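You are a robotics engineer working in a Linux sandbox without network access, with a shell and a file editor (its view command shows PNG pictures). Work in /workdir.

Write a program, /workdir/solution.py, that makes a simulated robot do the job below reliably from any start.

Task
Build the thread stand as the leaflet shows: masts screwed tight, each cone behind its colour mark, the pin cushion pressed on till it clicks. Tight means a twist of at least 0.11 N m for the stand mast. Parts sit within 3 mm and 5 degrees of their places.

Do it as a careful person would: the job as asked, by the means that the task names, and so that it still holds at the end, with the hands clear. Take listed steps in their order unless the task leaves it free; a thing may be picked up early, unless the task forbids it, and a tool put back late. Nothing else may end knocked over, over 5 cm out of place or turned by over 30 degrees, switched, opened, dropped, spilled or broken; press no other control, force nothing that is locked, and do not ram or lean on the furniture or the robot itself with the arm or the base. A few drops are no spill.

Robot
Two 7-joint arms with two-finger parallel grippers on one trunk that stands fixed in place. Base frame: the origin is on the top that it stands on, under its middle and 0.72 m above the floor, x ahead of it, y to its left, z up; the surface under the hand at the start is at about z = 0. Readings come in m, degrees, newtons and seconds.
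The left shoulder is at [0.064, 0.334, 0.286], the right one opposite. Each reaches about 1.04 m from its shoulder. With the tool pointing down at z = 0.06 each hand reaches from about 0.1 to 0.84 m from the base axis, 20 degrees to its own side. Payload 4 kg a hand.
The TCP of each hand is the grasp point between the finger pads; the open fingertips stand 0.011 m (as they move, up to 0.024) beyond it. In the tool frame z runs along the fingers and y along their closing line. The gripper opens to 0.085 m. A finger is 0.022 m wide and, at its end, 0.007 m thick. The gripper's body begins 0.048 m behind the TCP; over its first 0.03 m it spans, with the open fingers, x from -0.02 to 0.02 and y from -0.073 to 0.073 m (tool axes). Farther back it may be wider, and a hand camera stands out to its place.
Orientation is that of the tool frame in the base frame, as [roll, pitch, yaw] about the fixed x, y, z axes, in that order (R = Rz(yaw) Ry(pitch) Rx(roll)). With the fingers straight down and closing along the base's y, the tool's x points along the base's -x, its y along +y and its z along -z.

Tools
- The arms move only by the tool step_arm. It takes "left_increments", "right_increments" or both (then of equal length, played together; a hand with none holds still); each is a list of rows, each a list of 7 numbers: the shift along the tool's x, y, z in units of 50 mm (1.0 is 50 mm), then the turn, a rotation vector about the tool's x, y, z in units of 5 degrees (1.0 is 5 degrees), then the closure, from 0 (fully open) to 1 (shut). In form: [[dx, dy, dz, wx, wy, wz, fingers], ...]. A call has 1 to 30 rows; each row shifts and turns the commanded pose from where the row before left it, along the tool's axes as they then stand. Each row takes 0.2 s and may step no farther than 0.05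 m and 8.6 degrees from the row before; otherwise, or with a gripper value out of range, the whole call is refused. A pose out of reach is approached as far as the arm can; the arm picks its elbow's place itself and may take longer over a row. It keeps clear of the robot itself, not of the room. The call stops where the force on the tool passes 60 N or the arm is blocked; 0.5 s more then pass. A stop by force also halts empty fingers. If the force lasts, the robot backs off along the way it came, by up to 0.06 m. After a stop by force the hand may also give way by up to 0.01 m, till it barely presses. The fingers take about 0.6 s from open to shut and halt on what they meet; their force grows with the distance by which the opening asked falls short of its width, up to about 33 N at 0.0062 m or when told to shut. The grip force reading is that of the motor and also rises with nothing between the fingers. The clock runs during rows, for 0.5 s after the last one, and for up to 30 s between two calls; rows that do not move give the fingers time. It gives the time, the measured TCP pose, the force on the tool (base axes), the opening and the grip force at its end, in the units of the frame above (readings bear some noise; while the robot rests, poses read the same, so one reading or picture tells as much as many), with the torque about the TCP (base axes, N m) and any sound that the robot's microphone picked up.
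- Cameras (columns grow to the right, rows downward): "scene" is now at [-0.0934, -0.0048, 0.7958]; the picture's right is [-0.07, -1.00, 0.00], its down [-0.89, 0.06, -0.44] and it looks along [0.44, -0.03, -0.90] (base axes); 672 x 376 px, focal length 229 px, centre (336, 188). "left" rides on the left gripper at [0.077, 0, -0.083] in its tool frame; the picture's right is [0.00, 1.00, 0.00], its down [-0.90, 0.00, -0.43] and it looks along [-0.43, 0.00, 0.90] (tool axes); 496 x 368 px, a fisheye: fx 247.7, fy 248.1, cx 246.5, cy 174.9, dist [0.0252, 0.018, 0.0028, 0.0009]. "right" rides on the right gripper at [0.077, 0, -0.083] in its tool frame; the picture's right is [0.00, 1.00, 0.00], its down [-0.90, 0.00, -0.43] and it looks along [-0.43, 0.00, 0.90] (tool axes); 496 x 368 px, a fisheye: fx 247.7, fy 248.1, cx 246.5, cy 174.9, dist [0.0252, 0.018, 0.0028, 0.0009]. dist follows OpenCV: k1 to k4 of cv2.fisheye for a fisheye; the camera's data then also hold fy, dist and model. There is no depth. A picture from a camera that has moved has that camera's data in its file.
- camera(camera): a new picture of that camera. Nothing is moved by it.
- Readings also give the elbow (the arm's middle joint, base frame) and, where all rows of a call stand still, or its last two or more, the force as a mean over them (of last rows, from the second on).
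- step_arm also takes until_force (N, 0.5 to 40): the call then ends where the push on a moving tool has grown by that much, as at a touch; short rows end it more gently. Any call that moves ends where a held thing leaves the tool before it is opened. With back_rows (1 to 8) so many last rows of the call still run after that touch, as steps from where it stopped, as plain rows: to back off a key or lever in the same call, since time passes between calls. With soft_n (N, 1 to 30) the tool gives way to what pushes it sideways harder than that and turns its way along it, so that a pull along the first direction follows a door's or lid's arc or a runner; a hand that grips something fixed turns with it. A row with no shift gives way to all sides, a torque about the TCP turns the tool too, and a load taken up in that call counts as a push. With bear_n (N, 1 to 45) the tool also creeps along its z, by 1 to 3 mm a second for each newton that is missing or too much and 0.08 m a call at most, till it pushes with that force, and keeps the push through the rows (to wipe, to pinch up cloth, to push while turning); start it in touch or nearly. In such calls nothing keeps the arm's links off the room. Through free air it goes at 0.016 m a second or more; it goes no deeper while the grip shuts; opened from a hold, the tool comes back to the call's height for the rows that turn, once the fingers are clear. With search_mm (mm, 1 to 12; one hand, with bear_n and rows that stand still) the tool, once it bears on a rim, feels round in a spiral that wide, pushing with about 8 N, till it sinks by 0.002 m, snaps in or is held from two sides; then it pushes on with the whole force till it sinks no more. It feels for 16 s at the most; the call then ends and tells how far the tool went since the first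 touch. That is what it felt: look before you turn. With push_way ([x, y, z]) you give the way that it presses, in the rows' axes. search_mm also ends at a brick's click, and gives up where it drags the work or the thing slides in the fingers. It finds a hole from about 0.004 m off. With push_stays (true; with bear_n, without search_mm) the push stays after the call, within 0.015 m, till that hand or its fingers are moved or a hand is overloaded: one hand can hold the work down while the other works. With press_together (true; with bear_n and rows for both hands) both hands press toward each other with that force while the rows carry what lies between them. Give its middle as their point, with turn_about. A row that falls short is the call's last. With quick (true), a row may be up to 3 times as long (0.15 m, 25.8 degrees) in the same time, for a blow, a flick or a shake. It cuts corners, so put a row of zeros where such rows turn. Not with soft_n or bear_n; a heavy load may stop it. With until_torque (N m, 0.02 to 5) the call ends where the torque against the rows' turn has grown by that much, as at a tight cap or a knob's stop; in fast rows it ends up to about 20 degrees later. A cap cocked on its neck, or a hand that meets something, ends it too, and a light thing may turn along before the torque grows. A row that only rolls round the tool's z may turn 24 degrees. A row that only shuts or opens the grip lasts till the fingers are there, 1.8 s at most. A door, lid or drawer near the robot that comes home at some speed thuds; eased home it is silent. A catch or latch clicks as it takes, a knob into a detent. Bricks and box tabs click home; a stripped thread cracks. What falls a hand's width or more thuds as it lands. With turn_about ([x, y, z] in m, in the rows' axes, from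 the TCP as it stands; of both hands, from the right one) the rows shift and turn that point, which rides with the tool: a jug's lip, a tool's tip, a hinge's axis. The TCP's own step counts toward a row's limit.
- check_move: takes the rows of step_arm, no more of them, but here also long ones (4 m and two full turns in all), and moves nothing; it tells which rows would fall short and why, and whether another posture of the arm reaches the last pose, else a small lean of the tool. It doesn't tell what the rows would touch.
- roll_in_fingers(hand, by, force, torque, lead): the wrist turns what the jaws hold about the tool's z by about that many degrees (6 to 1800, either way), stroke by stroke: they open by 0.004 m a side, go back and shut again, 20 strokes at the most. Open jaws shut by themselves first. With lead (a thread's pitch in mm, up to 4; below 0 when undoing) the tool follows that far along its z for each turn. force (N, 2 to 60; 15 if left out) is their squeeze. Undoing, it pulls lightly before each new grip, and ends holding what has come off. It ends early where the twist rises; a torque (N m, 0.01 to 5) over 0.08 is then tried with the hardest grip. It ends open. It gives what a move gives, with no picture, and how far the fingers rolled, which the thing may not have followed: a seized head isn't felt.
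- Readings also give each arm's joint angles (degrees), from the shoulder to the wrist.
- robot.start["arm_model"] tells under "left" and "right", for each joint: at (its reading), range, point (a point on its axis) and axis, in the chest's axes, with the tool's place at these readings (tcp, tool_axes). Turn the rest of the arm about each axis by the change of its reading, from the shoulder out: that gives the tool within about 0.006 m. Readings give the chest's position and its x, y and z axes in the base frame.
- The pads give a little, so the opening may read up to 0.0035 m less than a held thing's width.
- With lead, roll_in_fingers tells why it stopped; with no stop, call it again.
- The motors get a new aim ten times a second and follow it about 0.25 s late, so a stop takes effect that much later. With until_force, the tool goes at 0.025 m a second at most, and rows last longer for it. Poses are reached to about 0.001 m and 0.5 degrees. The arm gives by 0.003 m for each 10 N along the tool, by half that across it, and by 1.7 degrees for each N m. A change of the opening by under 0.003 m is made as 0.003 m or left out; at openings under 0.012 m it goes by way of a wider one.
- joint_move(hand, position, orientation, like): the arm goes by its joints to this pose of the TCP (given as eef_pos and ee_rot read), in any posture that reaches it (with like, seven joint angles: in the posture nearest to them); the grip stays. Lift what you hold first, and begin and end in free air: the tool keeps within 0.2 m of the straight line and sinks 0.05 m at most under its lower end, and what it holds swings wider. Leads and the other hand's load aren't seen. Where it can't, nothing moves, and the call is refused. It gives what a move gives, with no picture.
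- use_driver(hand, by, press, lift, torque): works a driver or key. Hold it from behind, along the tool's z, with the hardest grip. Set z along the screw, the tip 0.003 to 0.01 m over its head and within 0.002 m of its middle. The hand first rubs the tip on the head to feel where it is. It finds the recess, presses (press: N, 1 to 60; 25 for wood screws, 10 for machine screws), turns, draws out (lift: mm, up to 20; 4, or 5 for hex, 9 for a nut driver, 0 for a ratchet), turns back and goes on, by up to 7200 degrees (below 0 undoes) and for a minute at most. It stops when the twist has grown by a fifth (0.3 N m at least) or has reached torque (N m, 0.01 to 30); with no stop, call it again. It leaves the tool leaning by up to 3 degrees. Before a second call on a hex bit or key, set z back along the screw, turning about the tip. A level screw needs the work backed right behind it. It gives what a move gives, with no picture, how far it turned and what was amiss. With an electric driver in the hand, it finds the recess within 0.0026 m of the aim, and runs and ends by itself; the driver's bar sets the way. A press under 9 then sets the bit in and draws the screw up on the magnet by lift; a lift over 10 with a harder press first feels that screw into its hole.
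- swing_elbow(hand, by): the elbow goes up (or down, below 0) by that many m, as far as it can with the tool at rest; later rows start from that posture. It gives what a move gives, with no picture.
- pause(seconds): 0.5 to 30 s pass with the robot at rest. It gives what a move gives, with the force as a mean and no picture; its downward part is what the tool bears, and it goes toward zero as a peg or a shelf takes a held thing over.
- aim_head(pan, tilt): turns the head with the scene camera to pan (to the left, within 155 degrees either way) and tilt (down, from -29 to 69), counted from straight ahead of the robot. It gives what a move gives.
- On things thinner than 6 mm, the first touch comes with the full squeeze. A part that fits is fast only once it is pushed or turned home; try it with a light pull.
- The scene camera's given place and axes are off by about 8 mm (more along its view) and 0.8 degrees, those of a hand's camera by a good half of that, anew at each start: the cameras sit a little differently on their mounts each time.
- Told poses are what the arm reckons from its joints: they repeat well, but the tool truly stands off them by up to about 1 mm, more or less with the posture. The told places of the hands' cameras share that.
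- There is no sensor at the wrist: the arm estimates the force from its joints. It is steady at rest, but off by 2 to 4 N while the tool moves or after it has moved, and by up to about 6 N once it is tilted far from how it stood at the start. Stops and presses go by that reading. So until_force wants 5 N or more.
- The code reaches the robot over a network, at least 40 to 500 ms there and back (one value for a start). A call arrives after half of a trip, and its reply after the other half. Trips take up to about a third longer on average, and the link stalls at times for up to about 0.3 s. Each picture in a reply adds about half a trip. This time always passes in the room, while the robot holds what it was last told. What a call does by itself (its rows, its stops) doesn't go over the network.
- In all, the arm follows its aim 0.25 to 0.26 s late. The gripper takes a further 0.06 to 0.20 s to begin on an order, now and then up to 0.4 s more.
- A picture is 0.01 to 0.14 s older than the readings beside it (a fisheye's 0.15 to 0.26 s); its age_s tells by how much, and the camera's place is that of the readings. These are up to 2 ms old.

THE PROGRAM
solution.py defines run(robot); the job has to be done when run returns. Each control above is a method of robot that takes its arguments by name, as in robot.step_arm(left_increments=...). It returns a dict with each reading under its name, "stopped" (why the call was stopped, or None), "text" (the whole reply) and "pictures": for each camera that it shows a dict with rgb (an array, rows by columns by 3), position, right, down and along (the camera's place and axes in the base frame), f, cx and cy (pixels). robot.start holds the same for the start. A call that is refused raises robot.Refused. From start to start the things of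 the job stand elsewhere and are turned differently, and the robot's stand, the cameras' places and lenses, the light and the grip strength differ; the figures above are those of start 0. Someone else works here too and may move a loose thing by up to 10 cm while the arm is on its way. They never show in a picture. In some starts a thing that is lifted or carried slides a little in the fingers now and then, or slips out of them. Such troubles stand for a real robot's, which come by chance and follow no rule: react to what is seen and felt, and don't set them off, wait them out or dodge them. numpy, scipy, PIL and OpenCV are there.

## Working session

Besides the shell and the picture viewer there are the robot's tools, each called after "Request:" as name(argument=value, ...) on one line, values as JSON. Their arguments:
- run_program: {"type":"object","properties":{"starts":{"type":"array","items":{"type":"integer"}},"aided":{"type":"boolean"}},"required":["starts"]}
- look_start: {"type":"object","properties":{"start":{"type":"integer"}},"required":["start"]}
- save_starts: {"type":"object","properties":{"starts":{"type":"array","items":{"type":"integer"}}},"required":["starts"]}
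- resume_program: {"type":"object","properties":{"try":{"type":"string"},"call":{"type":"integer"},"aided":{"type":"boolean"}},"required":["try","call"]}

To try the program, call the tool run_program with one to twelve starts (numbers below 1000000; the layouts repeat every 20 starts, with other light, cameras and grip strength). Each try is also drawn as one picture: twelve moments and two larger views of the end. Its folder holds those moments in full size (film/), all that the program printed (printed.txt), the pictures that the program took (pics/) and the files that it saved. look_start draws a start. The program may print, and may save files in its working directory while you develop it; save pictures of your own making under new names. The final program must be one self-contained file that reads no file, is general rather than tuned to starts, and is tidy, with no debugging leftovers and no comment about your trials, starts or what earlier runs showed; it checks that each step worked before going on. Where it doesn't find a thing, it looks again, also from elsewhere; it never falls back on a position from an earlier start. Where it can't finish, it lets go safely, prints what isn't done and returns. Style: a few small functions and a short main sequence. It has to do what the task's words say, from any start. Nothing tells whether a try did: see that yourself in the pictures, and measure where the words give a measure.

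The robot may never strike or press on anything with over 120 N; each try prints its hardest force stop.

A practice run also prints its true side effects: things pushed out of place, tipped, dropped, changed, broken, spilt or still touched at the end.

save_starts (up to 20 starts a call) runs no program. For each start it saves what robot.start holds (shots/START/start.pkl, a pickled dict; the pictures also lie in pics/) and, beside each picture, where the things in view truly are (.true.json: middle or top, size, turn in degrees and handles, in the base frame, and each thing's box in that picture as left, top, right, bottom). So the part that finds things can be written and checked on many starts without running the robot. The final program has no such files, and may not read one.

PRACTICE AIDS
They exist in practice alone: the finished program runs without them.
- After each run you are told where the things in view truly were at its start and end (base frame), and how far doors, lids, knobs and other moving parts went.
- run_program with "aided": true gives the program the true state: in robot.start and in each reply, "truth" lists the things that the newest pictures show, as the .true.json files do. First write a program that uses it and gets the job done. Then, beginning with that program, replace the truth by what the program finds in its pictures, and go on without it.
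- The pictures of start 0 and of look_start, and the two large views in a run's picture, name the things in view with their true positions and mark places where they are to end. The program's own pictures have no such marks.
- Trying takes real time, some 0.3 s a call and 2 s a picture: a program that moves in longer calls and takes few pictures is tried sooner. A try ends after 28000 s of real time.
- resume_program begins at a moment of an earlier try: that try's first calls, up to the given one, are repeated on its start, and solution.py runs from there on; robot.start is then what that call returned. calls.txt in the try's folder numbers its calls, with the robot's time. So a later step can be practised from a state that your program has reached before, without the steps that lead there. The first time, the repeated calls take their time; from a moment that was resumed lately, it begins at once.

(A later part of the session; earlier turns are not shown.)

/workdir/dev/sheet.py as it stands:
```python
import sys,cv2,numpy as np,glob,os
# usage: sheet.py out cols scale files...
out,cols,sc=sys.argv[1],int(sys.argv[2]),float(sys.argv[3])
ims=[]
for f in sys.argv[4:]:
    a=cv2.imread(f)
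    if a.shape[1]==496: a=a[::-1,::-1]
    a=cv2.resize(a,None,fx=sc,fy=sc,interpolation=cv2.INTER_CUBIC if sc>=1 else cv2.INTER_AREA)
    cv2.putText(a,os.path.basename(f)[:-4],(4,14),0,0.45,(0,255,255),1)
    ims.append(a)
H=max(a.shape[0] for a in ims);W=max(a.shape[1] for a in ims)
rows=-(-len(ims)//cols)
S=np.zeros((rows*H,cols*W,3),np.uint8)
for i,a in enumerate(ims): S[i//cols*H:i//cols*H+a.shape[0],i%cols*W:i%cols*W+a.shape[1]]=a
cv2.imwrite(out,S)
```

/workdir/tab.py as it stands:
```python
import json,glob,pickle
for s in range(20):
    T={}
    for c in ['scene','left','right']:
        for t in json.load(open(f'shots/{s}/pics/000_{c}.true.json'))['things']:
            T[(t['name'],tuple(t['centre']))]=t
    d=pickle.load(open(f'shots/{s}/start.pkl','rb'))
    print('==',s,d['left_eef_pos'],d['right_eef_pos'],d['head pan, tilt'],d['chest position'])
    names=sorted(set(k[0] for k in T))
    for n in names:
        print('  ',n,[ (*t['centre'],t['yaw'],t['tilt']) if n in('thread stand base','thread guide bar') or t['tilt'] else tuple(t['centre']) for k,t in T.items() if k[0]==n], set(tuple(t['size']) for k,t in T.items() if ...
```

```bash
cd /workdir; cat src/c_vision.py src/d_hand.py src/survey0.py dev/logwrap.py
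```

```text
# ---------------------------------------------------------------- seeing

class View:
    """A picture with its camera; `mount` is that camera's correction: a shift and a turn in its own axes."""

    def __init__(self, picture, mount, blind=()):
        self.picture, self.mount = picture, mount
        self.told = np.eye(4)
        axes = np.transpose([picture[key] for key in ("right", "down", "along")])
        self.told[:3, :3], self.told[:3, 3] = Rotation.from_matrix(axes).as_matrix(), picture["position"]
        self.place()
        rgb = cv2.GaussianBlur(np.float32(picture["rgb"]), (0, 0), 0.7) + 15
        logs = np.log(rgb)
        red, green, blue = cv2.split(logs)
        self.colour = np.dstack([logs.mean(2), red - green, blue - green])
        mat = (green > red + 0.1) & (green > blue + 0.03)
        self.colour -= np.median(self.colour[mat], 0) - PAINT["mat"][:3] if mat.mean() > 0.02 else (4.8, 0, 0)
        light = 32 * cv2.GaussianBlur(rgb.mean(2), (0, 0), 8)[..., None]
        dx, dy = cv2.Scharr(rgb, -1, 1, 0) / light, cv2.Scharr(rgb, -1, 0, 1) / light
        self.tensor = np.dstack([(dx * dx - dy * dy).sum(2), 2 * (dx * dy).sum(2), (dx * dx + dy * dy).sum(2)])
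        self.lines = self.tensor[..., :2] / (self.tensor[..., 2:] + np.float32(EDGE ** 2))
        self.open = np.ones(red.shape, np.float32)
        for points in blind:
            cv2.fillConvexPoly(self.open, cv2.convexHull(np.int32(self.project(points))), 0)
        self.open = cv2.erode(self.open, np.ones((7, 7)), borderValue=0)

    def place(self):
        self.pose = self.told @ pose(self.mount[:3], self.mount[3:])
        self.eye = self.pose[:3, 3]

    def project(self, points, camera=None):
        c, camera = self.picture, self.pose if camera is None else camera
        v = (points - camera[:3, 3]) @ camera[:3, :3]
        if "dist" in c:
            r = norm(v[..., :2]) + 1e-9
            angle = np.arctan2(r, v[..., 2])
            scale = angle * np.polyval([*c["dist"][::-1], 1], angle ** 2) / r
        else:
            scale = 1 / np.maximum(v[..., 2], 1e-3)
        return v[..., :2] * scale[..., None] * (c["f"], c.get("fy", c["f"])) + (c["cx"], c["cy"])

    def shifts(self, points):
        """Pixels of points, and how they shift with each metre along x, y and z."""
        uv = self.project(points)
        return uv, (self.project(points[:, None] + 1e-4 * np.eye(3)) - uv[:, None]) / 1e-4


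EDGE = 0.04


def sample(image, uv, how=cv2.INTER_LINEAR):
    return cv2.remap(image, np.float32(uv), None, how)


def likeness(colours, paints):
    look = np.float32([PAINT[paint] for paint in paints])
    return np.exp(-0.125 * (((colours - look[:, :3]) / look[:, 3:]) ** 2).sum(-1))


def sight(view, shape, T):
    """Edge points of a shape at a pose, with their pixels, shifts and normals, and its painted spots."""
    edges, ways, spots, paints = shape.features(apply(inverse(T), view.eye))
    edges = apply(T, edges)
    uv, shift = view.shifts(edges)
    normal = np.einsum("ni,nij->nj", ways @ T[:3, :3].T, shift)[:, ::-1] * (1, -1)
    return edges, uv, shift, normal / (norm(normal)[:, None] + 1e-9), apply(T, spots), paints


def doubled(normal):
    return np.float32(np.c_[normal[:, 0] ** 2 - normal[:, 1] ** 2, 2 * normal.prod(1)])


def agreement(shape, T, views, moves=np.zeros((1, 3))):
    """How well the pictures bear out a shape at a pose, from 0 to 1, for each of some small moves of it."""
    sums = np.zeros((4, len(moves)))
    for view in views:
        _, uv, shift, normal, spots, paints = sight(view, shape, T)
        uv = uv + np.tensordot(moves, shift, (1, 1))
        seen = sample(view.open, uv) / len(normal)
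        sums[:2] += (seen * (sample(view.lines, uv) * doubled(normal)).sum(-1)).sum(1), seen.sum(1)
        if len(spots):
            uv, shift = view.shifts(spots)
            uv = uv + np.tensordot(moves, shift, (1, 1))
            seen = sample(view.open, uv) / len(spots)
            sums[2:] += (seen * likeness(sample(view.colour, uv), paints)).sum(1), seen.sum(1)
    return sums[0].clip(0) / (sums[1] + 0.15) * (sums[2] + 0.02) / (sums[3] + 0.02)


def edge_offsets(view, uv, normal, reach):
    """How far along each normal the picture's edge lies, in pixels, and how clear it is."""
    steps = np.arange(-2 * reach, 2 * reach + 0.6, 0.5)
    line = uv[:, None] + normal[:, None] * steps[:, None]
    tensor = sample(view.tensor, line, cv2.INTER_CUBIC)
    across = (tensor[..., :2] * doubled(normal)[:, None]).sum(-1)
    slope = np.sqrt((tensor[..., 2] + across).clip(1e-9))
    before, here, after = slope[:, :-2], slope[:, 1:-1], slope[:, 2:]
    clear = (across / (tensor[..., 2].clip(0) + EDGE ** 2)).clip(0) * sample(view.open, line)
    clear = clear[:, 1:-1] * (here > before) * (here >= after)
    offset = steps[1:-1] + 0.25 * (after - before) / np.maximum(2 * here - before - after, 1e-9)
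    pick = np.arange(len(uv)), (clear * np.sqrt(here) / (1 + (offset / reach) ** 2)).argmax(1)
    return offset[pick].clip(-2 * reach, 2 * reach), clear[pick] ** 2


def fit(shape, T, views, slack, frame=np.eye(4), mount_slack=None, reaches=(4, 4, 3, 2, 2, 1.5, 1, 1)):
    """Moves a shape till its edges lie on the pictures' edges; `slack` tells how free its six ways in `frame` are.

    With `mount_slack` the mount of the views' camera is fitted along with it.
    """
    prior = 1 / np.r_[slack, np.zeros(6) if mount_slack is None else mount_slack].clip(1e-9) ** 2
    moved = np.r_[np.zeros(6), np.zeros(6) if mount_slack is None else views[0].mount]
    axes = frame[:3, :3]
    for reach in reaches:
        matrix, vector = np.diag(prior), -prior * moved
        middle = apply(T, shape.height / 2 * UP)
        for view in views:
            points, uv, shift, normal, _, _ = sight(view, shape, T)
            offset, clear = edge_offsets(view, uv, normal, reach)
            pull = np.einsum("nij,nj->ni", shift, normal)
            rows = np.hstack([pull @ axes, np.radians(np.cross(points - middle, pull)) @ axes,
                              -pull @ view.pose[:3, :3], -np.radians(np.cross(points - view.eye, pull)) @ view.pose[:3, :3]])
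            weighed = rows.T * clear / (1 + (1.5 * offset / reach) ** 2) ** 2
            matrix, vector = matrix + weighed @ rows, vector + weighed @ offset
        step = np.linalg.solve(matrix, vector)
        moved += step
        T = pose(middle + axes @ step[:3], axes @ step[3:6]) @ pose(-middle) @ T
        if mount_slack is not None:
            views[0].mount[:] = moved[6:]
            for view in views:
                view.place()
    return T


def fingertip(opening):
    """How far the fingertips stand beyond the TCP."""
    return np.sqrt(0.0571 ** 2 - (opening / 2 - 0.005) ** 2) - 0.0321


FINGER_PARTS = 7


def hand_parts(opening):
    """The hand as convex clouds of points in the tool frame, the parts that its camera sees first."""
    y, z = opening / 2, fingertip(opening)
    pad = np.vstack([box((-0.011, 0.011), (y, y + 0.008), (z - 0.0375, z), 4 * MM),
                     box((-0.011, 0.011), (y + 0.015,) * 2, (z - 0.0375, z - 0.02))])
    knuckle = box((-0.018, 0.018), (y + 0.003, y + 0.032), (z - 0.06, z - 0.041))
    link = box((-0.018, 0.018), (0.012, 0.066 + 0.25 * y), (-0.095, -0.05))
    parts = [part * (1, side, 1) for part in (pad, knuckle, link) for side in (1, -1)]
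    return parts + [box((-0.02, 0.03), (-0.03, 0.03), (-0.1, -0.06))]
import numpy as np, cv2
from scipy.spatial.transform import Rotation as Rot
UP = np.array([0., 0, 1]); DOWN = np.diag([-1., 1, -1])
UPPER, FORE, WRIST = 0.4208, 0.3143, 0.3095
def turn(axis, deg): return Rot.from_euler(axis, deg, degrees=True).as_matrix()
def spin(v): return Rot.from_rotvec(v).as_matrix()
class Arm:
    def __init__(s, robot, name):
        s.robot, s.name, s.side = robot, name, 1 if name == 'left' else -1
        s.shoulder = np.array([0.064, 0.334 * s.side, 0.286]); s.read(robot.start); s.aim = s.p, s.R; s.grip = 0.
    def read(s, r):
        s.last = r; s.p = np.array(r[s.name + '_eef_pos']); s.R = turn('xyz', r[s.name + '_ee_rot']); return r
    def joints(s, p, R):
        w = p - WRIST * R[:, 2] - s.shoulder; d = np.linalg.norm(w)
        az = np.arctan2(w[1], w[0])
        j2 = np.arccos(w[2] / d) - np.arccos(np.clip((UPPER**2 + d*d - FORE**2) / (2*UPPER*d), -1, 1))
        j4 = np.arccos(np.clip((d*d - UPPER**2 - FORE**2) / (2*UPPER*FORE), -1, 1))
        M = Rot.from_euler('ZY', [az, j2 + j4]).as_matrix().T @ R
        j5, j6, j7 = np.arctan2(M[1, 2], M[0, 2]), np.arccos(M[2, 2]), np.arctan2(-M[2, 1], M[2, 0])
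        return np.degrees([-s.side * az, j2, 0, j4, s.side * j5, j6, s.side * j7]), d
    def split(s, p, R):
        z = -R[:, 2]; ax = np.cross(UP, z); n = np.linalg.norm(ax)
        tilt = ax / max(n, 1e-9) * np.arctan2(n, z[2])
        Y = spin(-tilt) @ R @ DOWN; w = p - WRIST * R[:, 2] - s.shoulder; az = np.arctan2(w[1], w[0])
        return np.r_[p, tilt, (np.arctan2(Y[1, 0], Y[0, 0]) - az) % (2*np.pi) + az]
    def follow(s, poses, **k):
        rows = []; p, R = s.aim
        for q, S in poses:
            rows.append([*map(float, R.T @ (q - p) / 0.05), *map(float, Rot.from_matrix(R.T @ S).as_rotvec(degrees=True) / 5), s.grip]); p, R = q, S
        for i in range(0, len(rows), 30): s.read(s.robot.step_arm(**{s.name + '_increments': rows[i:i+30]}, **k))
        s.aim = p, R
        j = s.joints(p, R)[0]
        print('      err', np.round((s.p - p) * 1e3, 1), np.round(Rot.from_matrix(s.R @ R.T).as_rotvec(degrees=True), 2), 'ideal', j.round(), 'elbow off', np.round(np.array(s.last[s.name + '_elbow']) - s.shoulder - turn('ZY', [-s.side * j[0], j[1]])[:, 2] * UPPER, 3))
        if np.linalg.norm(s.p - p) > 0.004: s.aim = s.p, s.R
    def go(s, p, R):
        a, b = s.split(*s.aim), s.split(p, R)
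        n = int(max(np.linalg.norm((b - a)[:3]) / 0.045, np.linalg.norm((b - a)[3:]) / 0.14)) + 1
        s.follow([(x[:3], spin(x[3:6]) @ spin(x[6] * UP) @ DOWN) for x in np.linspace(a, b, n + 1)[1:]])
    def jump(s, p, R):
        s.read(s.robot.joint_move(hand=s.name, position=[float(x) for x in p], orientation=[float(x) for x in Rot.from_matrix(R).as_euler('xyz', degrees=True)], like=[float(x) for x in s.joints(p, R)[0]]))
        s.aim = p, R; print('      like', s.joints(p, R)[0].round())
    def look(s, at, yaw, z, off=0.0):
        R = turn('z', yaw) @ DOWN
        s.go(np.array([*at, z]) - off * R[:, 0], R); s.robot.camera(camera=s.name)
def run(robot):
    arms = [Arm(robot, n) for n in ('left', 'right')]
    base = [t for t in robot.start['truth'] if t['name'] == 'thread stand base'][0]
    o = np.array(base['centre'][:2])
    park = lambda a: (np.array([0.33, 0.46 * a.side, 0.33]), turn('z', 135 * a.side) @ DOWN)
    for a in arms: a.jump(*park(a))
    robot.aim_head(pan=0, tilt=64); robot.camera(camera='scene')
    for a in arms:
        s = a.side
        a.robot.camera(camera=a.name)
        a.look((0.42, 0.38 * s), 180 * s, 0.28)
        a.look((0.28, 0.30 * s), 180 * s, 0.28)
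        a.look((0.26, 0.30 * s), 90 * s, 0.26)
        a.look((0.42, 0.30 * s), 90 * s, 0.26)
        a.look((0.33, 0.14 * s), 45 * s, 0.28)
        for yaw, z in ((0, 0.22), (70, 0.12), (140, 0.2), (210, 0.12)):
            try: a.look(o, yaw * s, z if z > 0.15 else 0.19)
            except robot.Refused as e: print(e)
        a.go(*park(a))
        a.read(robot.swing_elbow(hand=a.name, by=0.2))


# ---- development wrapper
import pickle as _pickle, time as _time
_run = run
_out = open('dev.txt', 'w')
_print = print
def dbg(*a, **k): _print(*a, file=_out, flush=True, **k)
def print(*a): _print(*a); dbg(*a)
class _Proxy:
    def __init__(s, robot):
        s._r, s.start, s.Refused, s.log, s.n = robot, robot.start, robot.Refused, [('start', {}, robot.start)], 0
    def __getattr__(s, name):
        def call(**k):
            t = _time.time()
            try:
                r = getattr(s._r, name)(**k)
            except s.Refused as e:
                s.log.append((name, k, str(e))); dbg('   # REFUSED', name, e); raise
            s.n += 1
            s.log.append((name, k, dict(r)))
            h = k.get('hand') or ('left' if 'left_increments' in k else 'right' if 'right_increments' in k else None)
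            keys = ('clock', 'left_', 'right_', 'chest', 'head pan', 'stopped', 'left joints', 'right joints')
            extra = [l for l in r['text'].split('\n') if l and not l.startswith(keys)]
            if h and name != 'check_move':
                dbg('   #%d %s %s t=%s %s %s F%s T%s o=%s g=%s j=%s %s %s %s (%.1fs)' % (s.n, name, h, r.get('clock'), r.get(h + '_eef_pos'), r.get(h + '_ee_rot'), r.get(h + '_ft_force'), r.get(h + '_ft_torque'), r.get(h + '_opening'), r.get(h + '_gripper_force'), [round(j) for j in r.get(h + '_joint angles', [])], {a: (b if 'incr' not in a else len(b)) for a, b in k.items() if a not in ('hand', 'like')}, r['stopped'] or '', extra or '', _time.time() - t))
            else:
                dbg('   #%d %s %s %s (%.1fs)' % (s.n, name, k.get('camera', ''), extra if name != 'camera' else '', _time.time() - t))
            return r
        return call
def run(robot):
    p = _Proxy(robot)
    try:
        _run(p)
    finally:
        for _, _, r in p.log:
            if isinstance(r, dict) and r.get('pictures'):
                r['pictures'] = {n: dict(c, rgb=cv2.imencode('.png', np.ascontiguousarray(c['rgb']))[1]) for n, c in r['pictures'].items()}
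        _pickle.dump([(a, b, c if isinstance(c, str) else dict(c)) for a, b, c in p.log], open('log.pkl', 'wb'))
```

```bash
cd /workdir; cat dev/v.py dev/data.py dev/t1.py dev/t2.py; python3 tab.py | head -150
```

```text
import sys, glob, time
sys.path.insert(0, '/workdir/dev')
from data import *
exec(''.join(open(f).read() for f in sorted(glob.glob('/workdir/src/[a-d]_*.py'))))
np.set_printoptions(precision=2, suppress=True, linewidth=220)
def toolpose(r, h): 
    T = np.eye(4); T[:3, :3] = Rotation.from_euler('xyz', r[h + '_ee_rot'], degrees=True).as_matrix(); T[:3, 3] = r[h + '_eef_pos']; return T
def overlay(view, items, scale=3, centre=None, size=120):
    im = cv2.resize(np.ascontiguousarray(view.picture['rgb'][:, :, ::-1]), None, fx=scale, fy=scale, interpolation=cv2.INTER_CUBIC)
    m = cv2.resize(view.open, None, fx=scale, fy=scale) < 0.5; im[m, 0] = np.minimum(im[m, 0].astype(int) + 60, 255)
    for shape, T in items:
        _, uv, _, n, spots, _ = sight(view, shape, T)
        for u, d in zip((uv + 0.5) * scale - 0.5, n):
            t = np.array([d[1], -d[0]]) * 1.5
            cv2.line(im, tuple(np.int32((u - t) * 16)), tuple(np.int32((u + t) * 16)), (255, 0, 255), 1, cv2.LINE_AA, 4)
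    if centre is not None:
        u = (view.project(centre) + 0.5) * scale; im = cv2.getRectSubPix(im, (size * scale, size * scale), tuple(map(float, np.round(u))))
    return im[::-1, ::-1].copy() if 'dist' in view.picture else im
def tile(ims, cols, out='/tmp/s.png'):
    H = max(a.shape[0] for a in ims); W = max(a.shape[1] for a in ims); S = np.zeros((-(-len(ims) // cols) * H, cols * W, 3), np.uint8)
    for i, a in enumerate(ims): S[i // cols * H:i // cols * H + a.shape[0], i % cols * W:i % cols * W + a.shape[1]] = a
    cv2.imwrite(out, S)
def views_of(L):
    mounts = {n: np.zeros(6) for n in ('left', 'right', 'scene')}; V = []; last = L[0][2]
    for i, (name, k, r) in enumerate(L):
        if isinstance(r, str): continue
        if 'left_eef_pos' in r: last = r
        if name == 'camera':
            h = k['camera']
            v = View(r['pictures'][h], mounts[h], [apply(toolpose(last, h), b) for b in hand_parts(last[h + '_opening'])[:FINGER_PARTS]] if h != 'scene' else ())
            v.name, v.i, v.truth = h, i, r.get('truth', [])
            if h != 'scene': v.tool, v.opening = toolpose(last, h), last[h + '_opening']
            V.append(v)
    return V
def truepose(t, shape): return pose((*t['centre'][:2], t['foot_top_z'][0]), t['yaw'] * UP)
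import pickle, glob, cv2, numpy as np
def log(path):
    L = pickle.load(open(path + '/log.pkl', 'rb'))
    for _, _, r in L:
        if isinstance(r, dict) and r.get('pictures'):
            for c in r['pictures'].values(): c['rgb'] = cv2.imdecode(c['rgb'], 1)
    return L
def truth(L):
    T = {}
    for _, _, r in L:
        if isinstance(r, dict):
            for t in r.get('truth', []):
                if not any(t['name'] == k[0] and np.linalg.norm(np.subtract(t['centre'], k[1])) < 0.005 for k in T): T[(t['name'], tuple(t['centre']))] = t
    return list(T.values())
SURV = sorted(glob.glob('/workdir/runs/009_*') + glob.glob('/workdir/runs/010_*'))
from v import *
rng=np.random.default_rng(0); M={}
for d in SURV:
    L = log(d); T = truth(L); V = views_of(L)
    b = truepose([t for t in T if t['name'] == 'thread stand base'][0], BASE)
    for h in ('left', 'right'):
        vs = [v for v in V if v.name == h][-4:]
        out=[]
        for k in range(6):
            vs[0].mount[:]=0; [v.place() for v in vs]
            B = fit(BASE, pose((*rng.normal(0,0.004,2),0))@b@yawed(rng.normal(0,1.5)), vs, (0.01, 0.01, 0, 0, 0, 3), mount_slack=(0.005,0.005,0.01) + (0.5,) * 3, reaches=np.geomspace(14,1,25))
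            out.append((agreement(BASE, B, vs)[0],B,vs[0].mount.copy()))
        a,B,m=max(out,key=lambda x:x[0]); vs[0].mount[:]=m; [v.place() for v in vs]; M[d,h]=m
        res = np.concatenate([ (lambda o, c: o[c > 0.3])(*edge_offsets(v, *sight(v, BASE, B)[1:4:2], 1)) for v in vs])
        each = [(lambda D: np.r_[D[:2,3]*1e3,turn_of(D)[2]])(inverse(B) @ fit(BASE, B, [v], (0.003, 0.003, 0, 0, 0, 1), reaches=(1,1,1))) for v in vs]
        lat=[r.get('taken') for n,k,r in L if n=='camera'][-1]
        print(d[-2:], h, 'err', (B - b)[:2, 3] * 1e3, turn_of(inverse(b) @ B)[2].round(2), 'mount', m[:3] * 1e3, m[3:], 'res', np.median(abs(res)).round(2), 'each', np.abs(each).max(0), a.round(2), sum(x[0]>a-0.03 for x in out), L[-1][2]['clock'], vs[0].picture['age_s'])
pickle.dump(M,open('/tmp/mounts.pkl','wb'))
from v import *
import collections
M=pickle.load(open('/tmp/mounts.pkl','rb'))
C=collections.defaultdict(list); E=collections.defaultdict(list)
SH={'spindle':SPINDLE,'cone holder':HOLDER,'twist cone':CONES['red'],'thimble':THIMBLE,'stand mast':MAST,'pin cushion':CUSHION,'thread guide bar':BAR,'thread stand base':BASE}
def cols(v,P):
    uv=v.project(P)[None]; return sample(v.colour,uv)[0][sample(v.open,uv)[0]>0.9]
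for d in SURV:
    L = log(d); T = truth(L); V = [v for v in views_of(L) if v.name!='scene']
    for v in V: v.mount[:]=M[d,v.name]; v.place()
    for t in T:
        if t['name'] not in SH or t['tilt']>3: continue
        s=SH[t['name']]; P=truepose(t,s); h='left' if t['centre'][1]>0 else 'right'
        vs=[v for v in V if v.name==h][:6] if s is not BASE else [v for v in V if v.name==h][6:]
        Q=fit(s,P,vs,(0.003,0.003,0.002,0,0,1 if isinstance(s,Slab) else 0))
        got=collections.defaultdict(list)
        for v in vs:
            _,_,_,_,spots,paints=sight(v,s,Q)
            for p in set(paints): got[p].append(cols(v,spots[paints==p]))
            if s is BASE:
                for x,n in zip(HOLES,THREADS): got['mark_'+n].append(cols(v,apply(Q,box((x*MM-.012,x*MM+.012),(-.036,-.032),(.02,.02)))))
                got['mat'].append(cols(v,apply(Q,circle(0.19,0,12)))); 
            if s is CUSHION: got['wood'].append(cols(v,apply(Q,circle(0.05,0,12))))
        for p,c in got.items():
            c=np.vstack(c)
            if p=='red':
                m=np.median(c,0); p='red' if m[1]>0.35 else 'blue' if m[2]>0.15 else 'green' if m[1]<-0.1 else 'cream'
                s=CONES[p]
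            C[p+('_eye' if s is BAR and p=='white' else '')].append(c)
        E[t['name']].append([*((Q-P)[:3,3]*1e3),agreement(s,Q,vs)[0]])
for p,c in C.items():
    c=np.vstack(c); q=np.percentile(c,[16,50,84],axis=0); print('%-12s'%p,len(c),q[1],(q[2]-q[0])/2, np.percentile(c,3,axis=0),np.percentile(c,97,axis=0))
for n,e in E.items():
    e=np.array(e); print('%-18s'%n,len(e),'mean',e[:,:3].mean(0),'sd',e[:,:3].std(0),'max',abs(e[:,:3]).max(0),'score',np.percentile(e[:,3],[0,10,50,100]))
== 0 [0.3762, -0.0088, 0.2534] [0.4759, -0.3985, 0.3305] [-4.1, 63.8] [-0.0003, -0.0, 0.2856]
   cone holder [(0.198, 0.189, 0.024), (0.292, 0.144, 0.024), (0.363, 0.172, 0.024), (0.466, 0.186, 0.024)] {(0.046, 0.046, 0.032)}
   spindle [(0.22, 0.245, 0.038), (0.29, 0.245, 0.038), (0.36, 0.245, 0.038), (0.43, 0.245, 0.038)] {(0.008, 0.008, 0.06)}
   stand mast [(0.435, -0.345, 0.077)] {(0.025, 0.025, 0.138)}
   thimble [(0.225, -0.487, 0.02)] {(0.018, 0.018, 0.023)}
   thread guide bar [(0.325, 0.087, 0.019, 0.0, 0)] {(0.27, 0.022, 0.006)}
   thread stand base [(0.275, -0.197, 0.018, -177.0, 0)] {(0.29, 0.16, 0.036)}
   twist cone [(0.355, -0.49, 0.041), (0.425, -0.41, 0.041), (0.435, -0.49, 0.041), (0.355, -0.415, 0.041)] {(0.044, 0.044, 0.066)}
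== 1 [0.4495, 0.0944, 0.2999] [0.4515, -0.302, 0.2479] [-10.7, 68.8] [0.0, 0.0001, 0.2857]
   cone holder [(0.189, 0.211, 0.024), (0.287, 0.222, 0.024), (0.385, 0.246, 0.024), (0.489, 0.233, 0.021, 82.0, 14)] {(0.046, 0.046, 0.032)}
   spindle [(0.22, 0.295, 0.038), (0.29, 0.295, 0.038), (0.36, 0.295, 0.038), (0.43, 0.295, 0.038)] {(0.008, 0.008, 0.06)}
   stand mast [(0.422, -0.289, 0.077)] {(0.025, 0.025, 0.138)}
   thimble [(0.174, -0.417, 0.02)] {(0.018, 0.018, 0.023)}
   thread guide bar [(0.325, 0.137, 0.019, 0.0, 0)] {(0.27, 0.022, 0.006)}
   thread stand base [(0.245, -0.085, 0.018, 23.0, 0)] {(0.29, 0.16, 0.036)}
   twist cone [(0.336, -0.43, 0.041), (0.419, -0.359, 0.041), (0.416, -0.434, 0.041), (0.352, -0.362, 0.041)] {(0.044, 0.044, 0.066)}
== 2 [0.4039, 0.2207, 0.3263] [0.4421, -0.1266, 0.3365] [11.2, 61.0] [-0.0002, -0.0001, 0.2858]
   cone holder [(0.104, 0.43, 0.016), (0.318, 0.317, 0.024), (0.411, 0.308, 0.024), (0.483, 0.33, 0.024)] {(0.046, 0.046, 0.032)}
   spindle [(0.252, 0.39, 0.038), (0.322, 0.39, 0.038), (0.392, 0.389, 0.038), (0.462, 0.388, 0.038)] {(0.008, 0.008, 0.06)}
   stand mast [(0.483, -0.194, 0.077)] {(0.025, 0.025, 0.138)}
   thimble [(0.32, -0.153, 0.02)] {(0.018, 0.018, 0.023)}
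   thread guide bar [(0.355, 0.231, 0.019, -1.0, 0)] {(0.27, 0.022, 0.006)}
   thread stand base [(0.335, 0.062, 0.018, -15.0, 0)] {(0.29, 0.16, 0.036)}
   twist cone [(0.393, -0.333, 0.041), (0.478, -0.263, 0.041), (0.473, -0.338, 0.041), (0.398, -0.258, 0.041)] {(0.044, 0.044, 0.066)}
== 3 [0.439, 0.1352, 0.3449] [0.4836, -0.2487, 0.2539] [-14.5, 58.7] [0.0001, -0.0001, 0.2859]
   cone holder [(0.212, 0.222, 0.024), (0.287, 0.222, 0.024), (0.433, 0.191, 0.024), (0.485, 0.331, 0.021, -26.0, 14)] {(0.046, 0.046, 0.032)}
   spindle [(0.22, 0.295, 0.038), (0.29, 0.295, 0.038), (0.36, 0.295, 0.038), (0.43, 0.295, 0.038)] {(0.008, 0.008, 0.06)}
   stand mast [(0.428, -0.283, 0.077)] {(0.025, 0.025, 0.138)}
   thimble [(0.261, -0.417, 0.02)] {(0.018, 0.018, 0.023)}
   thread guide bar [(0.325, 0.137, 0.019, 0.0, 0)] {(0.27, 0.022, 0.006)}
   thread stand base [(0.258, -0.092, 0.018, -162.0, 0)] {(0.29, 0.16, 0.036)}
   twist cone [(0.348, -0.428, 0.041), (0.428, -0.353, 0.041), (0.428, -0.428, 0.041), (0.348, -0.353, 0.041)] {(0.044, 0.044, 0.066)}
== 4 [0.4394, 0.1353, 0.2958] [0.481, -0.253, 0.3124] [9.9, 67.8] [0.0002, -0.0001, 0.2858]
   cone holder [(0.19, 0.281, 0.024), (0.438, 0.351, 0.021, 86.0, 14), (0.283, 0.277, 0.024), (0.41, 0.255, 0.024)] {(0.046, 0.046, 0.032)}
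   spindle [(0.17, 0.345, 0.038), (0.24, 0.345, 0.038), (0.31, 0.345, 0.038), (0.38, 0.345, 0.038)] {(0.008, 0.008, 0.06)}
   stand mast [(0.385, -0.245, 0.077)] {(0.025, 0.025, 0.138)}
   thimble [(0.17, -0.363, 0.02)] {(0.018, 0.018, 0.023)}
   thread guide bar [(0.275, 0.187, 0.019, 0.0, 0)] {(0.27, 0.022, 0.006)}
   thread stand base [(0.188, -0.035, 0.018, -83.0, 0)] {(0.29, 0.16, 0.036)}
   twist cone [(0.305, -0.39, 0.041), (0.385, -0.315, 0.041), (0.385, -0.39, 0.041), (0.305, -0.315, 0.041)] {(0.044, 0.044, 0.066)}
== 5 [0.4502, 0.0964, 0.319] [0.4941, -0.2261, 0.2727] [9.3, 67.7] [0.0002, 0.0, 0.286]
   cone holder [(0.213, 0.297, 0.021, -56.0, 15), (0.273, 0.216, 0.024), (0.413, 0.222, 0.024), (0.532, 0.326, 0.022, 54.0, 18)] {(0.046, 0.046, 0.032)}
   spindle [(0.27, 0.295, 0.038), (0.34, 0.295, 0.038), (0.41, 0.295, 0.038), (0.48, 0.295, 0.038)] {(0.008, 0.008, 0.06)}
   stand mast [(0.485, -0.295, 0.077)] {(0.025, 0.025, 0.138)}
   thimble [(0.334, -0.261, 0.02)] {(0.018, 0.018, 0.023)}
   thread guide bar [(0.375, 0.137, 0.019, 0.0, 0)] {(0.27, 0.022, 0.006)}
   thread stand base [(0.354, -0.061, 0.018, -173.0, 0)] {(0.29, 0.16, 0.036)}
   twist cone [(0.405, -0.44, 0.041), (0.485, -0.365, 0.041), (0.485, -0.44, 0.041), (0.42, -0.371, 0.041)] {(0.044, 0.044, 0.066)}
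== 6 [0.4899, 0.2349, 0.2574] [0.4856, -0.2444, 0.3104] [-0.9, 62.6] [0.0001, -0.0002, 0.2857]
   cone holder [(0.169, 0.251, 0.023, -56.0, 20), (0.287, 0.272, 0.024), (0.163, 0.34, 0.021, 62.0, 15), (0.397, 0.275, 0.024)] {(0.046, 0.046, 0.032)}
   spindle [(0.22, 0.345, 0.038), (0.29, 0.345, 0.038), (0.36, 0.345, 0.038), (0.43, 0.345, 0.038)] {(0.008, 0.008, 0.06)}
   stand mast [(0.435, -0.245, 0.077)] {(0.025, 0.025, 0.138)}
   thimble [(0.201, -0.25, 0.02)] {(0.018, 0.018, 0.023)}
   thread guide bar [(0.325, 0.187, 0.019, 0.0, 0)] {(0.27, 0.022, 0.006)}
   thread stand base [(0.305, -0.054, 0.018, -19.0, 0)] {(0.29, 0.16, 0.036)}
   twist cone [(0.355, -0.39, 0.041), (0.427, -0.329, 0.041), (0.435, -0.39, 0.041), (0.355, -0.315, 0.041)] {(0.044, 0.044, 0.066)}
== 7 [0.4389, 0.1366, 0.3482] [0.4286, -0.1666, 0.3103] [18.3, 67.2] [0.0001, -0.0001, 0.2857]
   cone holder [(0.167, 0.257, 0.022, 125.0, 18), (0.265, 0.243, 0.024), (0.388, 0.268, 0.024), (0.47, 0.256, 0.024)] {(0.046, 0.046, 0.032)}
   spindle [(0.22, 0.345, 0.038), (0.29, 0.345, 0.038), (0.36, 0.345, 0.038), (0.43, 0.345, 0.038)] {(0.008, 0.008, 0.06)}
   stand mast [(0.435, -0.245, 0.077)] {(0.025, 0.025, 0.138)}
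   thimble [(0.268, -0.395, 0.02)] {(0.018, 0.018, 0.023)}
   thread guide bar [(0.325, 0.187, 0.019, 0.0, 0)] {(0.27, 0.022, 0.006)}
   thread stand base [(0.235, -0.031, 0.018, -113.0, 0)] {(0.29, 0.16, 0.036)}
   twist cone [(0.355, -0.39, 0.041), (0.434, -0.298, 0.041), (0.435, -0.39, 0.041), (0.363, -0.306, 0.041)] {(0.044, 0.044, 0.066)}
== 8 [0.4971, 0.2194, 0.2524] [0.4252, -0.175, 0.304] [-4.2, 61.0] [0.0, -0.0001, 0.2857]
   cone holder [(0.212, 0.272, 0.024), (0.295, 0.254, 0.024), (0.385, 0.303, 0.024), (0.482, 0.244, 0.023, 69.0, 21)] {(0.046, 0.046, 0.032)}
   spindle [(0.22, 0.345, 0.038), (0.29, 0.345, 0.038), (0.36, 0.345, 0.038), (0.43, 0.345, 0.038)] {(0.008, 0.008, 0.06)}
   stand mast [(0.435, -0.245, 0.077)] {(0.025, 0.025, 0.138)}
   thimble [(0.204, -0.235, 0.02)] {(0.018, 0.018, 0.023)}
   thread guide bar [(0.325, 0.187, 0.019, 0.0, 0)] {(0.27, 0.022, 0.006)}
   thread stand base [(0.285, -0.025, 0.018, -82.0, 0)] {(0.29, 0.16, 0.036)}
   twist cone [(0.355, -0.39, 0.041), (0.435, -0.315, 0.041), (0.435, -0.39, 0.041), (0.355, -0.315, 0.041)] {(0.044, 0.044, 0.066)}
== 9 [0.4323, 0.1556, 0.2736] [0.4349, -0.1501, 0.2726] [3.5, 60.0] [-0.0002, 0.0, 0.2857]
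   cone holder [(0.229, 0.241, 0.024), (0.337, 0.272, 0.024), (0.409, 0.284, 0.024), (0.531, 0.266, 0.023, 159.0, 22)] {(0.046, 0.046, 0.032)}
   spindle [(0.27, 0.345, 0.038), (0.34, 0.345, 0.038), (0.41, 0.345, 0.038), (0.48, 0.345, 0.038)] {(0.008, 0.008, 0.06)}
   stand mast [(0.485, -0.245, 0.077)] {(0.025, 0.025, 0.138)}
   thimble [(0.239, -0.374, 0.02)] {(0.018, 0.018, 0.023)}
   thread guide bar [(0.375, 0.187, 0.019, 0.0, 0)] {(0.27, 0.022, 0.006)}
   thread stand base [(0.332, 0.012, 0.018, -172.0, 0)] {(0.29, 0.16, 0.036)}
   twist cone [(0.405, -0.39, 0.041), (0.485, -0.315, 0.041), (0.485, -0.39, 0.041), (0.405, -0.315, 0.041)] {(0.044, 0.044, 0.066)}
== 10 [0.4509, 0.3039, 0.319] [0.3713, -0.0615, 0.3096] [2.7, 65.0] [0.0, -0.0, 0.2859]
   cone holder [(0.162, 0.407, 0.021, -35.0, 14), (0.252, 0.3, 0.024), (0.357, 0.296, 0.024), (0.458, 0.351, 0.024)] {(0.046, 0.046, 0.032)}
   spindle [(0.22, 0.395, 0.038), (0.29, 0.395, 0.038), (0.36, 0.395, 0.038), (0.43, 0.395, 0.038)] {(0.008, 0.008, 0.06)}
   stand mast [(0.435, -0.195, 0.077)] {(0.025, 0.025, 0.138)}
   thimble [(0.373, -0.4, 0.009, -10.0, 90)] {(0.018, 0.018, 0.023)}
   thread guide bar [(0.325, 0.237, 0.019, 0.0, 0)] {(0.27, 0.022, 0.006)}
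   thread stand base [(0.282, 0.029, 0.018, -11.0, 0)] {(0.29, 0.16, 0.036)}
   twist cone [(0.355, -0.34, 0.041), (0.449, -0.262, 0.041), (0.435, -0.34, 0.041), (0.355, -0.265, 0.041)] {(0.044, 0.044, 0.066)}
== 11 [0.4171, 0.1928, 0.271] [0.4361, -0.1458, 0.2595] [-8.2, 61.8] [0.0, -0.0, 0.2858]
   cone holder [(0.177, 0.26, 0.024), (0.286, 0.247, 0.024), (0.377, 0.261, 0.024), (0.484, 0.376, 0.022, 15.0, 17)] {(0.046, 0.046, 0.032)}
   spindle [(0.22, 0.345, 0.038), (0.29, 0.345, 0.038), (0.36, 0.345, 0.038), (0.43, 0.345, 0.038)] {(0.008, 0.008, 0.06)}
   stand mast [(0.435, -0.245, 0.077)] {(0.025, 0.025, 0.138)}
   thimble [(0.224, -0.224, 0.02)] {(0.018, 0.018, 0.023)}
   thread guide bar [(0.325, 0.187, 0.019, 0.0, 0)] {(0.27, 0.022, 0.006)}
   thread stand base [(0.335, -0.017, 0.018, -86.0, 0)] {(0.29, 0.16, 0.036)}
   twist cone [(0.355, -0.39, 0.041), (0.423, -0.316, 0.041), (0.435, -0.39, 0.041), (0.355, -0.315, 0.041)] {(0.044, 0.044, 0.066)}
== 12 [0.5676, 0.3986, 0.2499] [0.4341, -0.1518, 0.3099] [5.7, 60.9] [-0.0, -0.0, 0.2859]
   cone holder [(0.215, 0.397, 0.022, -87.0, 16), (0.257, 0.294, 0.024), (0.413, 0.322, 0.024), (0.488, 0.322, 0.024)] {(0.046, 0.046, 0.032)}
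   spindle [(0.27, 0.395, 0.038), (0.34, 0.395, 0.038), (0.41, 0.395, 0.038), (0.48, 0.395, 0.038)] {(0.008, 0.008, 0.06)}
   stand mast [(0.485, -0.195, 0.077)] {(0.025, 0.025, 0.138)}
   thimble [(0.348, -0.216, 0.02)] {(0.018, 0.018, 0.023)}
   thread guide bar [(0.375, 0.237, 0.019, 0.0, 0)] {(0.27, 0.022, 0.006)}
   thread stand base [(0.325, 0.02, 0.018, -120.0, 0)] {(0.29, 0.16, 0.036)}
   twist cone [(0.405, -0.34, 0.041), (0.473, -0.258, 0.041), (0.485, -0.34, 0.041), (0.405, -0.265, 0.041)] {(0.044, 0.044, 0.066)}
== 13 [0.4376, 0.1425, 0.3286] [0.5123, -0.1823, 0.2467] [-0.7, 63.1] [0.0002, -0.0, 0.2858]
   cone holder [(0.164, 0.363, 0.023, 1.0, 20), (0.196, 0.251, 0.024), (0.363, 0.261, 0.024), (0.477, 0.256, 0.021, -118.0, 16)] {(0.046, 0.046, 0.032)}
   spindle [(0.214, 0.351, 0.038), (0.284, 0.349, 0.038), (0.354, 0.346, 0.038), (0.424, 0.343, 0.038)] {(0.008, 0.008, 0.06)}
   stand mast [(0.435, -0.245, 0.077)] {(0.025, 0.025, 0.138)}
   thimble [(0.208, -0.335, 0.02)] {(0.018, 0.018, 0.023)}
   thread guide bar [(0.313, 0.189, 0.019, -2.0, 0)] {(0.27, 0.022, 0.006)}
   thread stand base [(0.258, -0.031, 0.018, -138.0, 0)] {(0.29, 0.16, 0.036)}
   twist cone [(0.355, -0.39, 0.041), (0.435, -0.315, 0.041), (0.435, -0.39, 0.041), (0.355, -0.315, 0.041)] {(0.044, 0.044, 0.066)}
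== 14 [0.4801, 0.2546, 0.248] [0.4281, -0.1693, 0.3035] [7.5, 61.5] [-0.0001, -0.0001, 0.2858]
   cone holder [(0.255, 0.33, 0.024), (0.33, 0.326, 0.024), (0.406, 0.322, 0.024), (0.468, 0.293, 0.024)] {(0.046, 0.046, 0.032)}
   spindle [(0.267, 0.402, 0.038), (0.337, 0.399, 0.038), (0.407, 0.395, 0.038), (0.477, 0.392, 0.038)] {(0.008, 0.008, 0.06)}
   stand mast [(0.485, -0.195, 0.077)] {(0.025, 0.025, 0.138)}
   thimble [(0.327, -0.359, 0.02)] {(0.018, 0.018, 0.023)}
   thread guide bar [(0.364, 0.239, 0.019, -3.0, 0)] {(0.27, 0.022, 0.006)}
   thread stand base [(0.34, -0.013, 0.018, 166.0, 0)] {(0.29, 0.16, 0.036)}
   twist cone [(0.39, -0.33, 0.041), (0.485, -0.265, 0.041), (0.485, -0.34, 0.041), (0.405, -0.265, 0.041)] {(0.044, 0.044, 0.066)}
== 15 [0.4827, 0.2495, 0.3197] [0.4974, -0.2195, 0.3077] [1.3, 60.5] [0.0001, 0.0001, 0.2857]
   cone holder [(0.184, 0.296, 0.024), (0.31, 0.27, 0.024), (0.382, 0.28, 0.024), (0.481, 0.272, 0.023, 1.0, 20)] {(0.046, 0.046, 0.032)}
   spindle [(0.22, 0.345, 0.038), (0.29, 0.345, 0.038), (0.36, 0.345, 0.038), (0.43, 0.345, 0.038)] {(0.008, 0.008, 0.06)}
   stand mast [(0.435, -0.245, 0.077)] {(0.025, 0.025, 0.138)}
   thimble [(0.275, -0.346, 0.02)] {(0.018, 0.018, 0.023)}
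   thread guide bar [(0.325, 0.187, 0.019, 0.0, 0)] {(0.27, 0.022, 0.006)}
   thread stand base [(0.357, -0.026, 0.018, -79.0, 0)] {(0.29, 0.16, 0.036)}
   twist cone [(0.355, -0.39, 0.041), (0.435, -0.315, 0.041), (0.435, -0.39, 0.041), (0.361, -0.301, 0.041)] {(0.044, 0.044, 0.066)}
== 16 [0.4935, 0.3451, 0.3025] [0.4507, -0.091, 0.2637] [2.4, 61.2] [0.0001, -0.0, 0.2858]
   cone holder [(0.161, 0.322, 0.024), (0.237, 0.322, 0.024), (0.311, 0.302, 0.024), (0.415, 0.296, 0.024)] {(0.046, 0.046, 0.032)}
   spindle [(0.17, 0.395, 0.038), (0.24, 0.395, 0.038), (0.31, 0.395, 0.038), (0.38, 0.395, 0.038)] {(0.008, 0.008, 0.06)}
   stand mast [(0.379, -0.188, 0.077)] {(0.025, 0.025, 0.138)}
   thimble [(0.158, -0.357, 0.02)] {(0.018, 0.018, 0.023)}
   thread guide bar [(0.275, 0.237, 0.019, 0.0, 0)] {(0.27, 0.022, 0.006)}
   thread stand base [(0.19, 0.029, 0.018, -87.0, 0)] {(0.29, 0.16, 0.036)}
   twist cone [(0.3, -0.333, 0.041), (0.379, -0.258, 0.041), (0.38, -0.333, 0.041), (0.299, -0.258, 0.041)] {(0.044, 0.044, 0.066)}
== 17 [0.3988, 0.2294, 0.3108] [0.5346, -0.0967, 0.2448] [5.6, 64.1] [0.0, 0.0, 0.2859]
   cone holder [(0.164, 0.301, 0.022, -47.0, 15), (0.283, 0.296, 0.024), (0.363, 0.322, 0.024), (0.456, 0.335, 0.024)] {(0.046, 0.046, 0.032)}
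   spindle [(0.22, 0.395, 0.038), (0.29, 0.395, 0.038), (0.36, 0.395, 0.038), (0.43, 0.395, 0.038)] {(0.008, 0.008, 0.06)}
   stand mast [(0.435, -0.195, 0.077)] {(0.025, 0.025, 0.138)}
   thimble [(0.293, -0.355, 0.02)] {(0.018, 0.018, 0.023)}
   thread guide bar [(0.325, 0.237, 0.019, 0.0, 0)] {(0.27, 0.022, 0.006)}
   thread stand base [(0.253, 0.02, 0.018, 37.0, 0)] {(0.29, 0.16, 0.036)}
   twist cone [(0.355, -0.34, 0.041), (0.435, -0.265, 0.041), (0.435, -0.34, 0.041), (0.355, -0.265, 0.041)] {(0.044, 0.044, 0.066)}
== 18 [0.5379, 0.0735, 0.3159] [0.4461, -0.3109, 0.2903] [-24.2, 65.8] [0.0, -0.0, 0.2859]
   cone holder [(0.261, 0.193, 0.024), (0.472, 0.242, 0.024), (0.184, 0.201, 0.024), (0.373, 0.143, 0.024)] {(0.046, 0.046, 0.032)}
   spindle [(0.22, 0.245, 0.038), (0.29, 0.245, 0.038), (0.36, 0.245, 0.038), (0.43, 0.245, 0.038)] {(0.008, 0.008, 0.06)}
   stand mast [(0.427, -0.339, 0.077)] {(0.025, 0.025, 0.138)}
   thimble [(0.283, -0.44, 0.02)] {(0.018, 0.018, 0.023)}
   thread guide bar [(0.325, 0.087, 0.019, 0.0, 0)] {(0.27, 0.022, 0.006)}
```

View /workdir/start0/pics/000_scene.png

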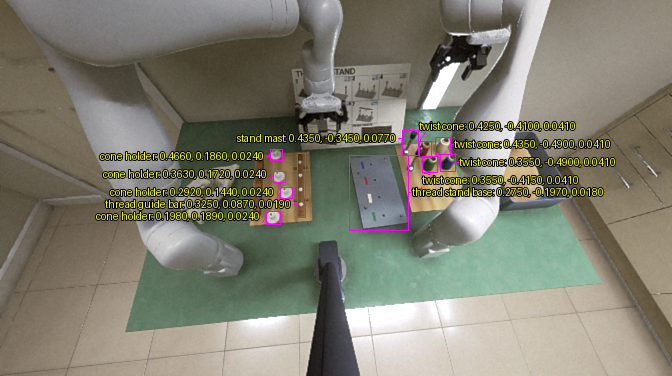

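```bash
cd /workdir; ls runs/010_start30/pics | grep png | head -40; python3 dev/sheet.py /tmp/s.png 4 0.9 $(ls runs/010_start30/pics/*.png | tail -21)
```

```text
000_left.png
000_right.png
000_scene.png
005_scene.png
006_left.png
008_left.png
011_left.png
013_left.png
016_left.png
018_left.png
021_left.png
023_left.png
026_left.png
028_left.png
032_right.png
034_right.png
037_right.png
039_right.png
042_right.png
044_right.png
047_right.png
049_right.png
052_right.png
054_right.png
```

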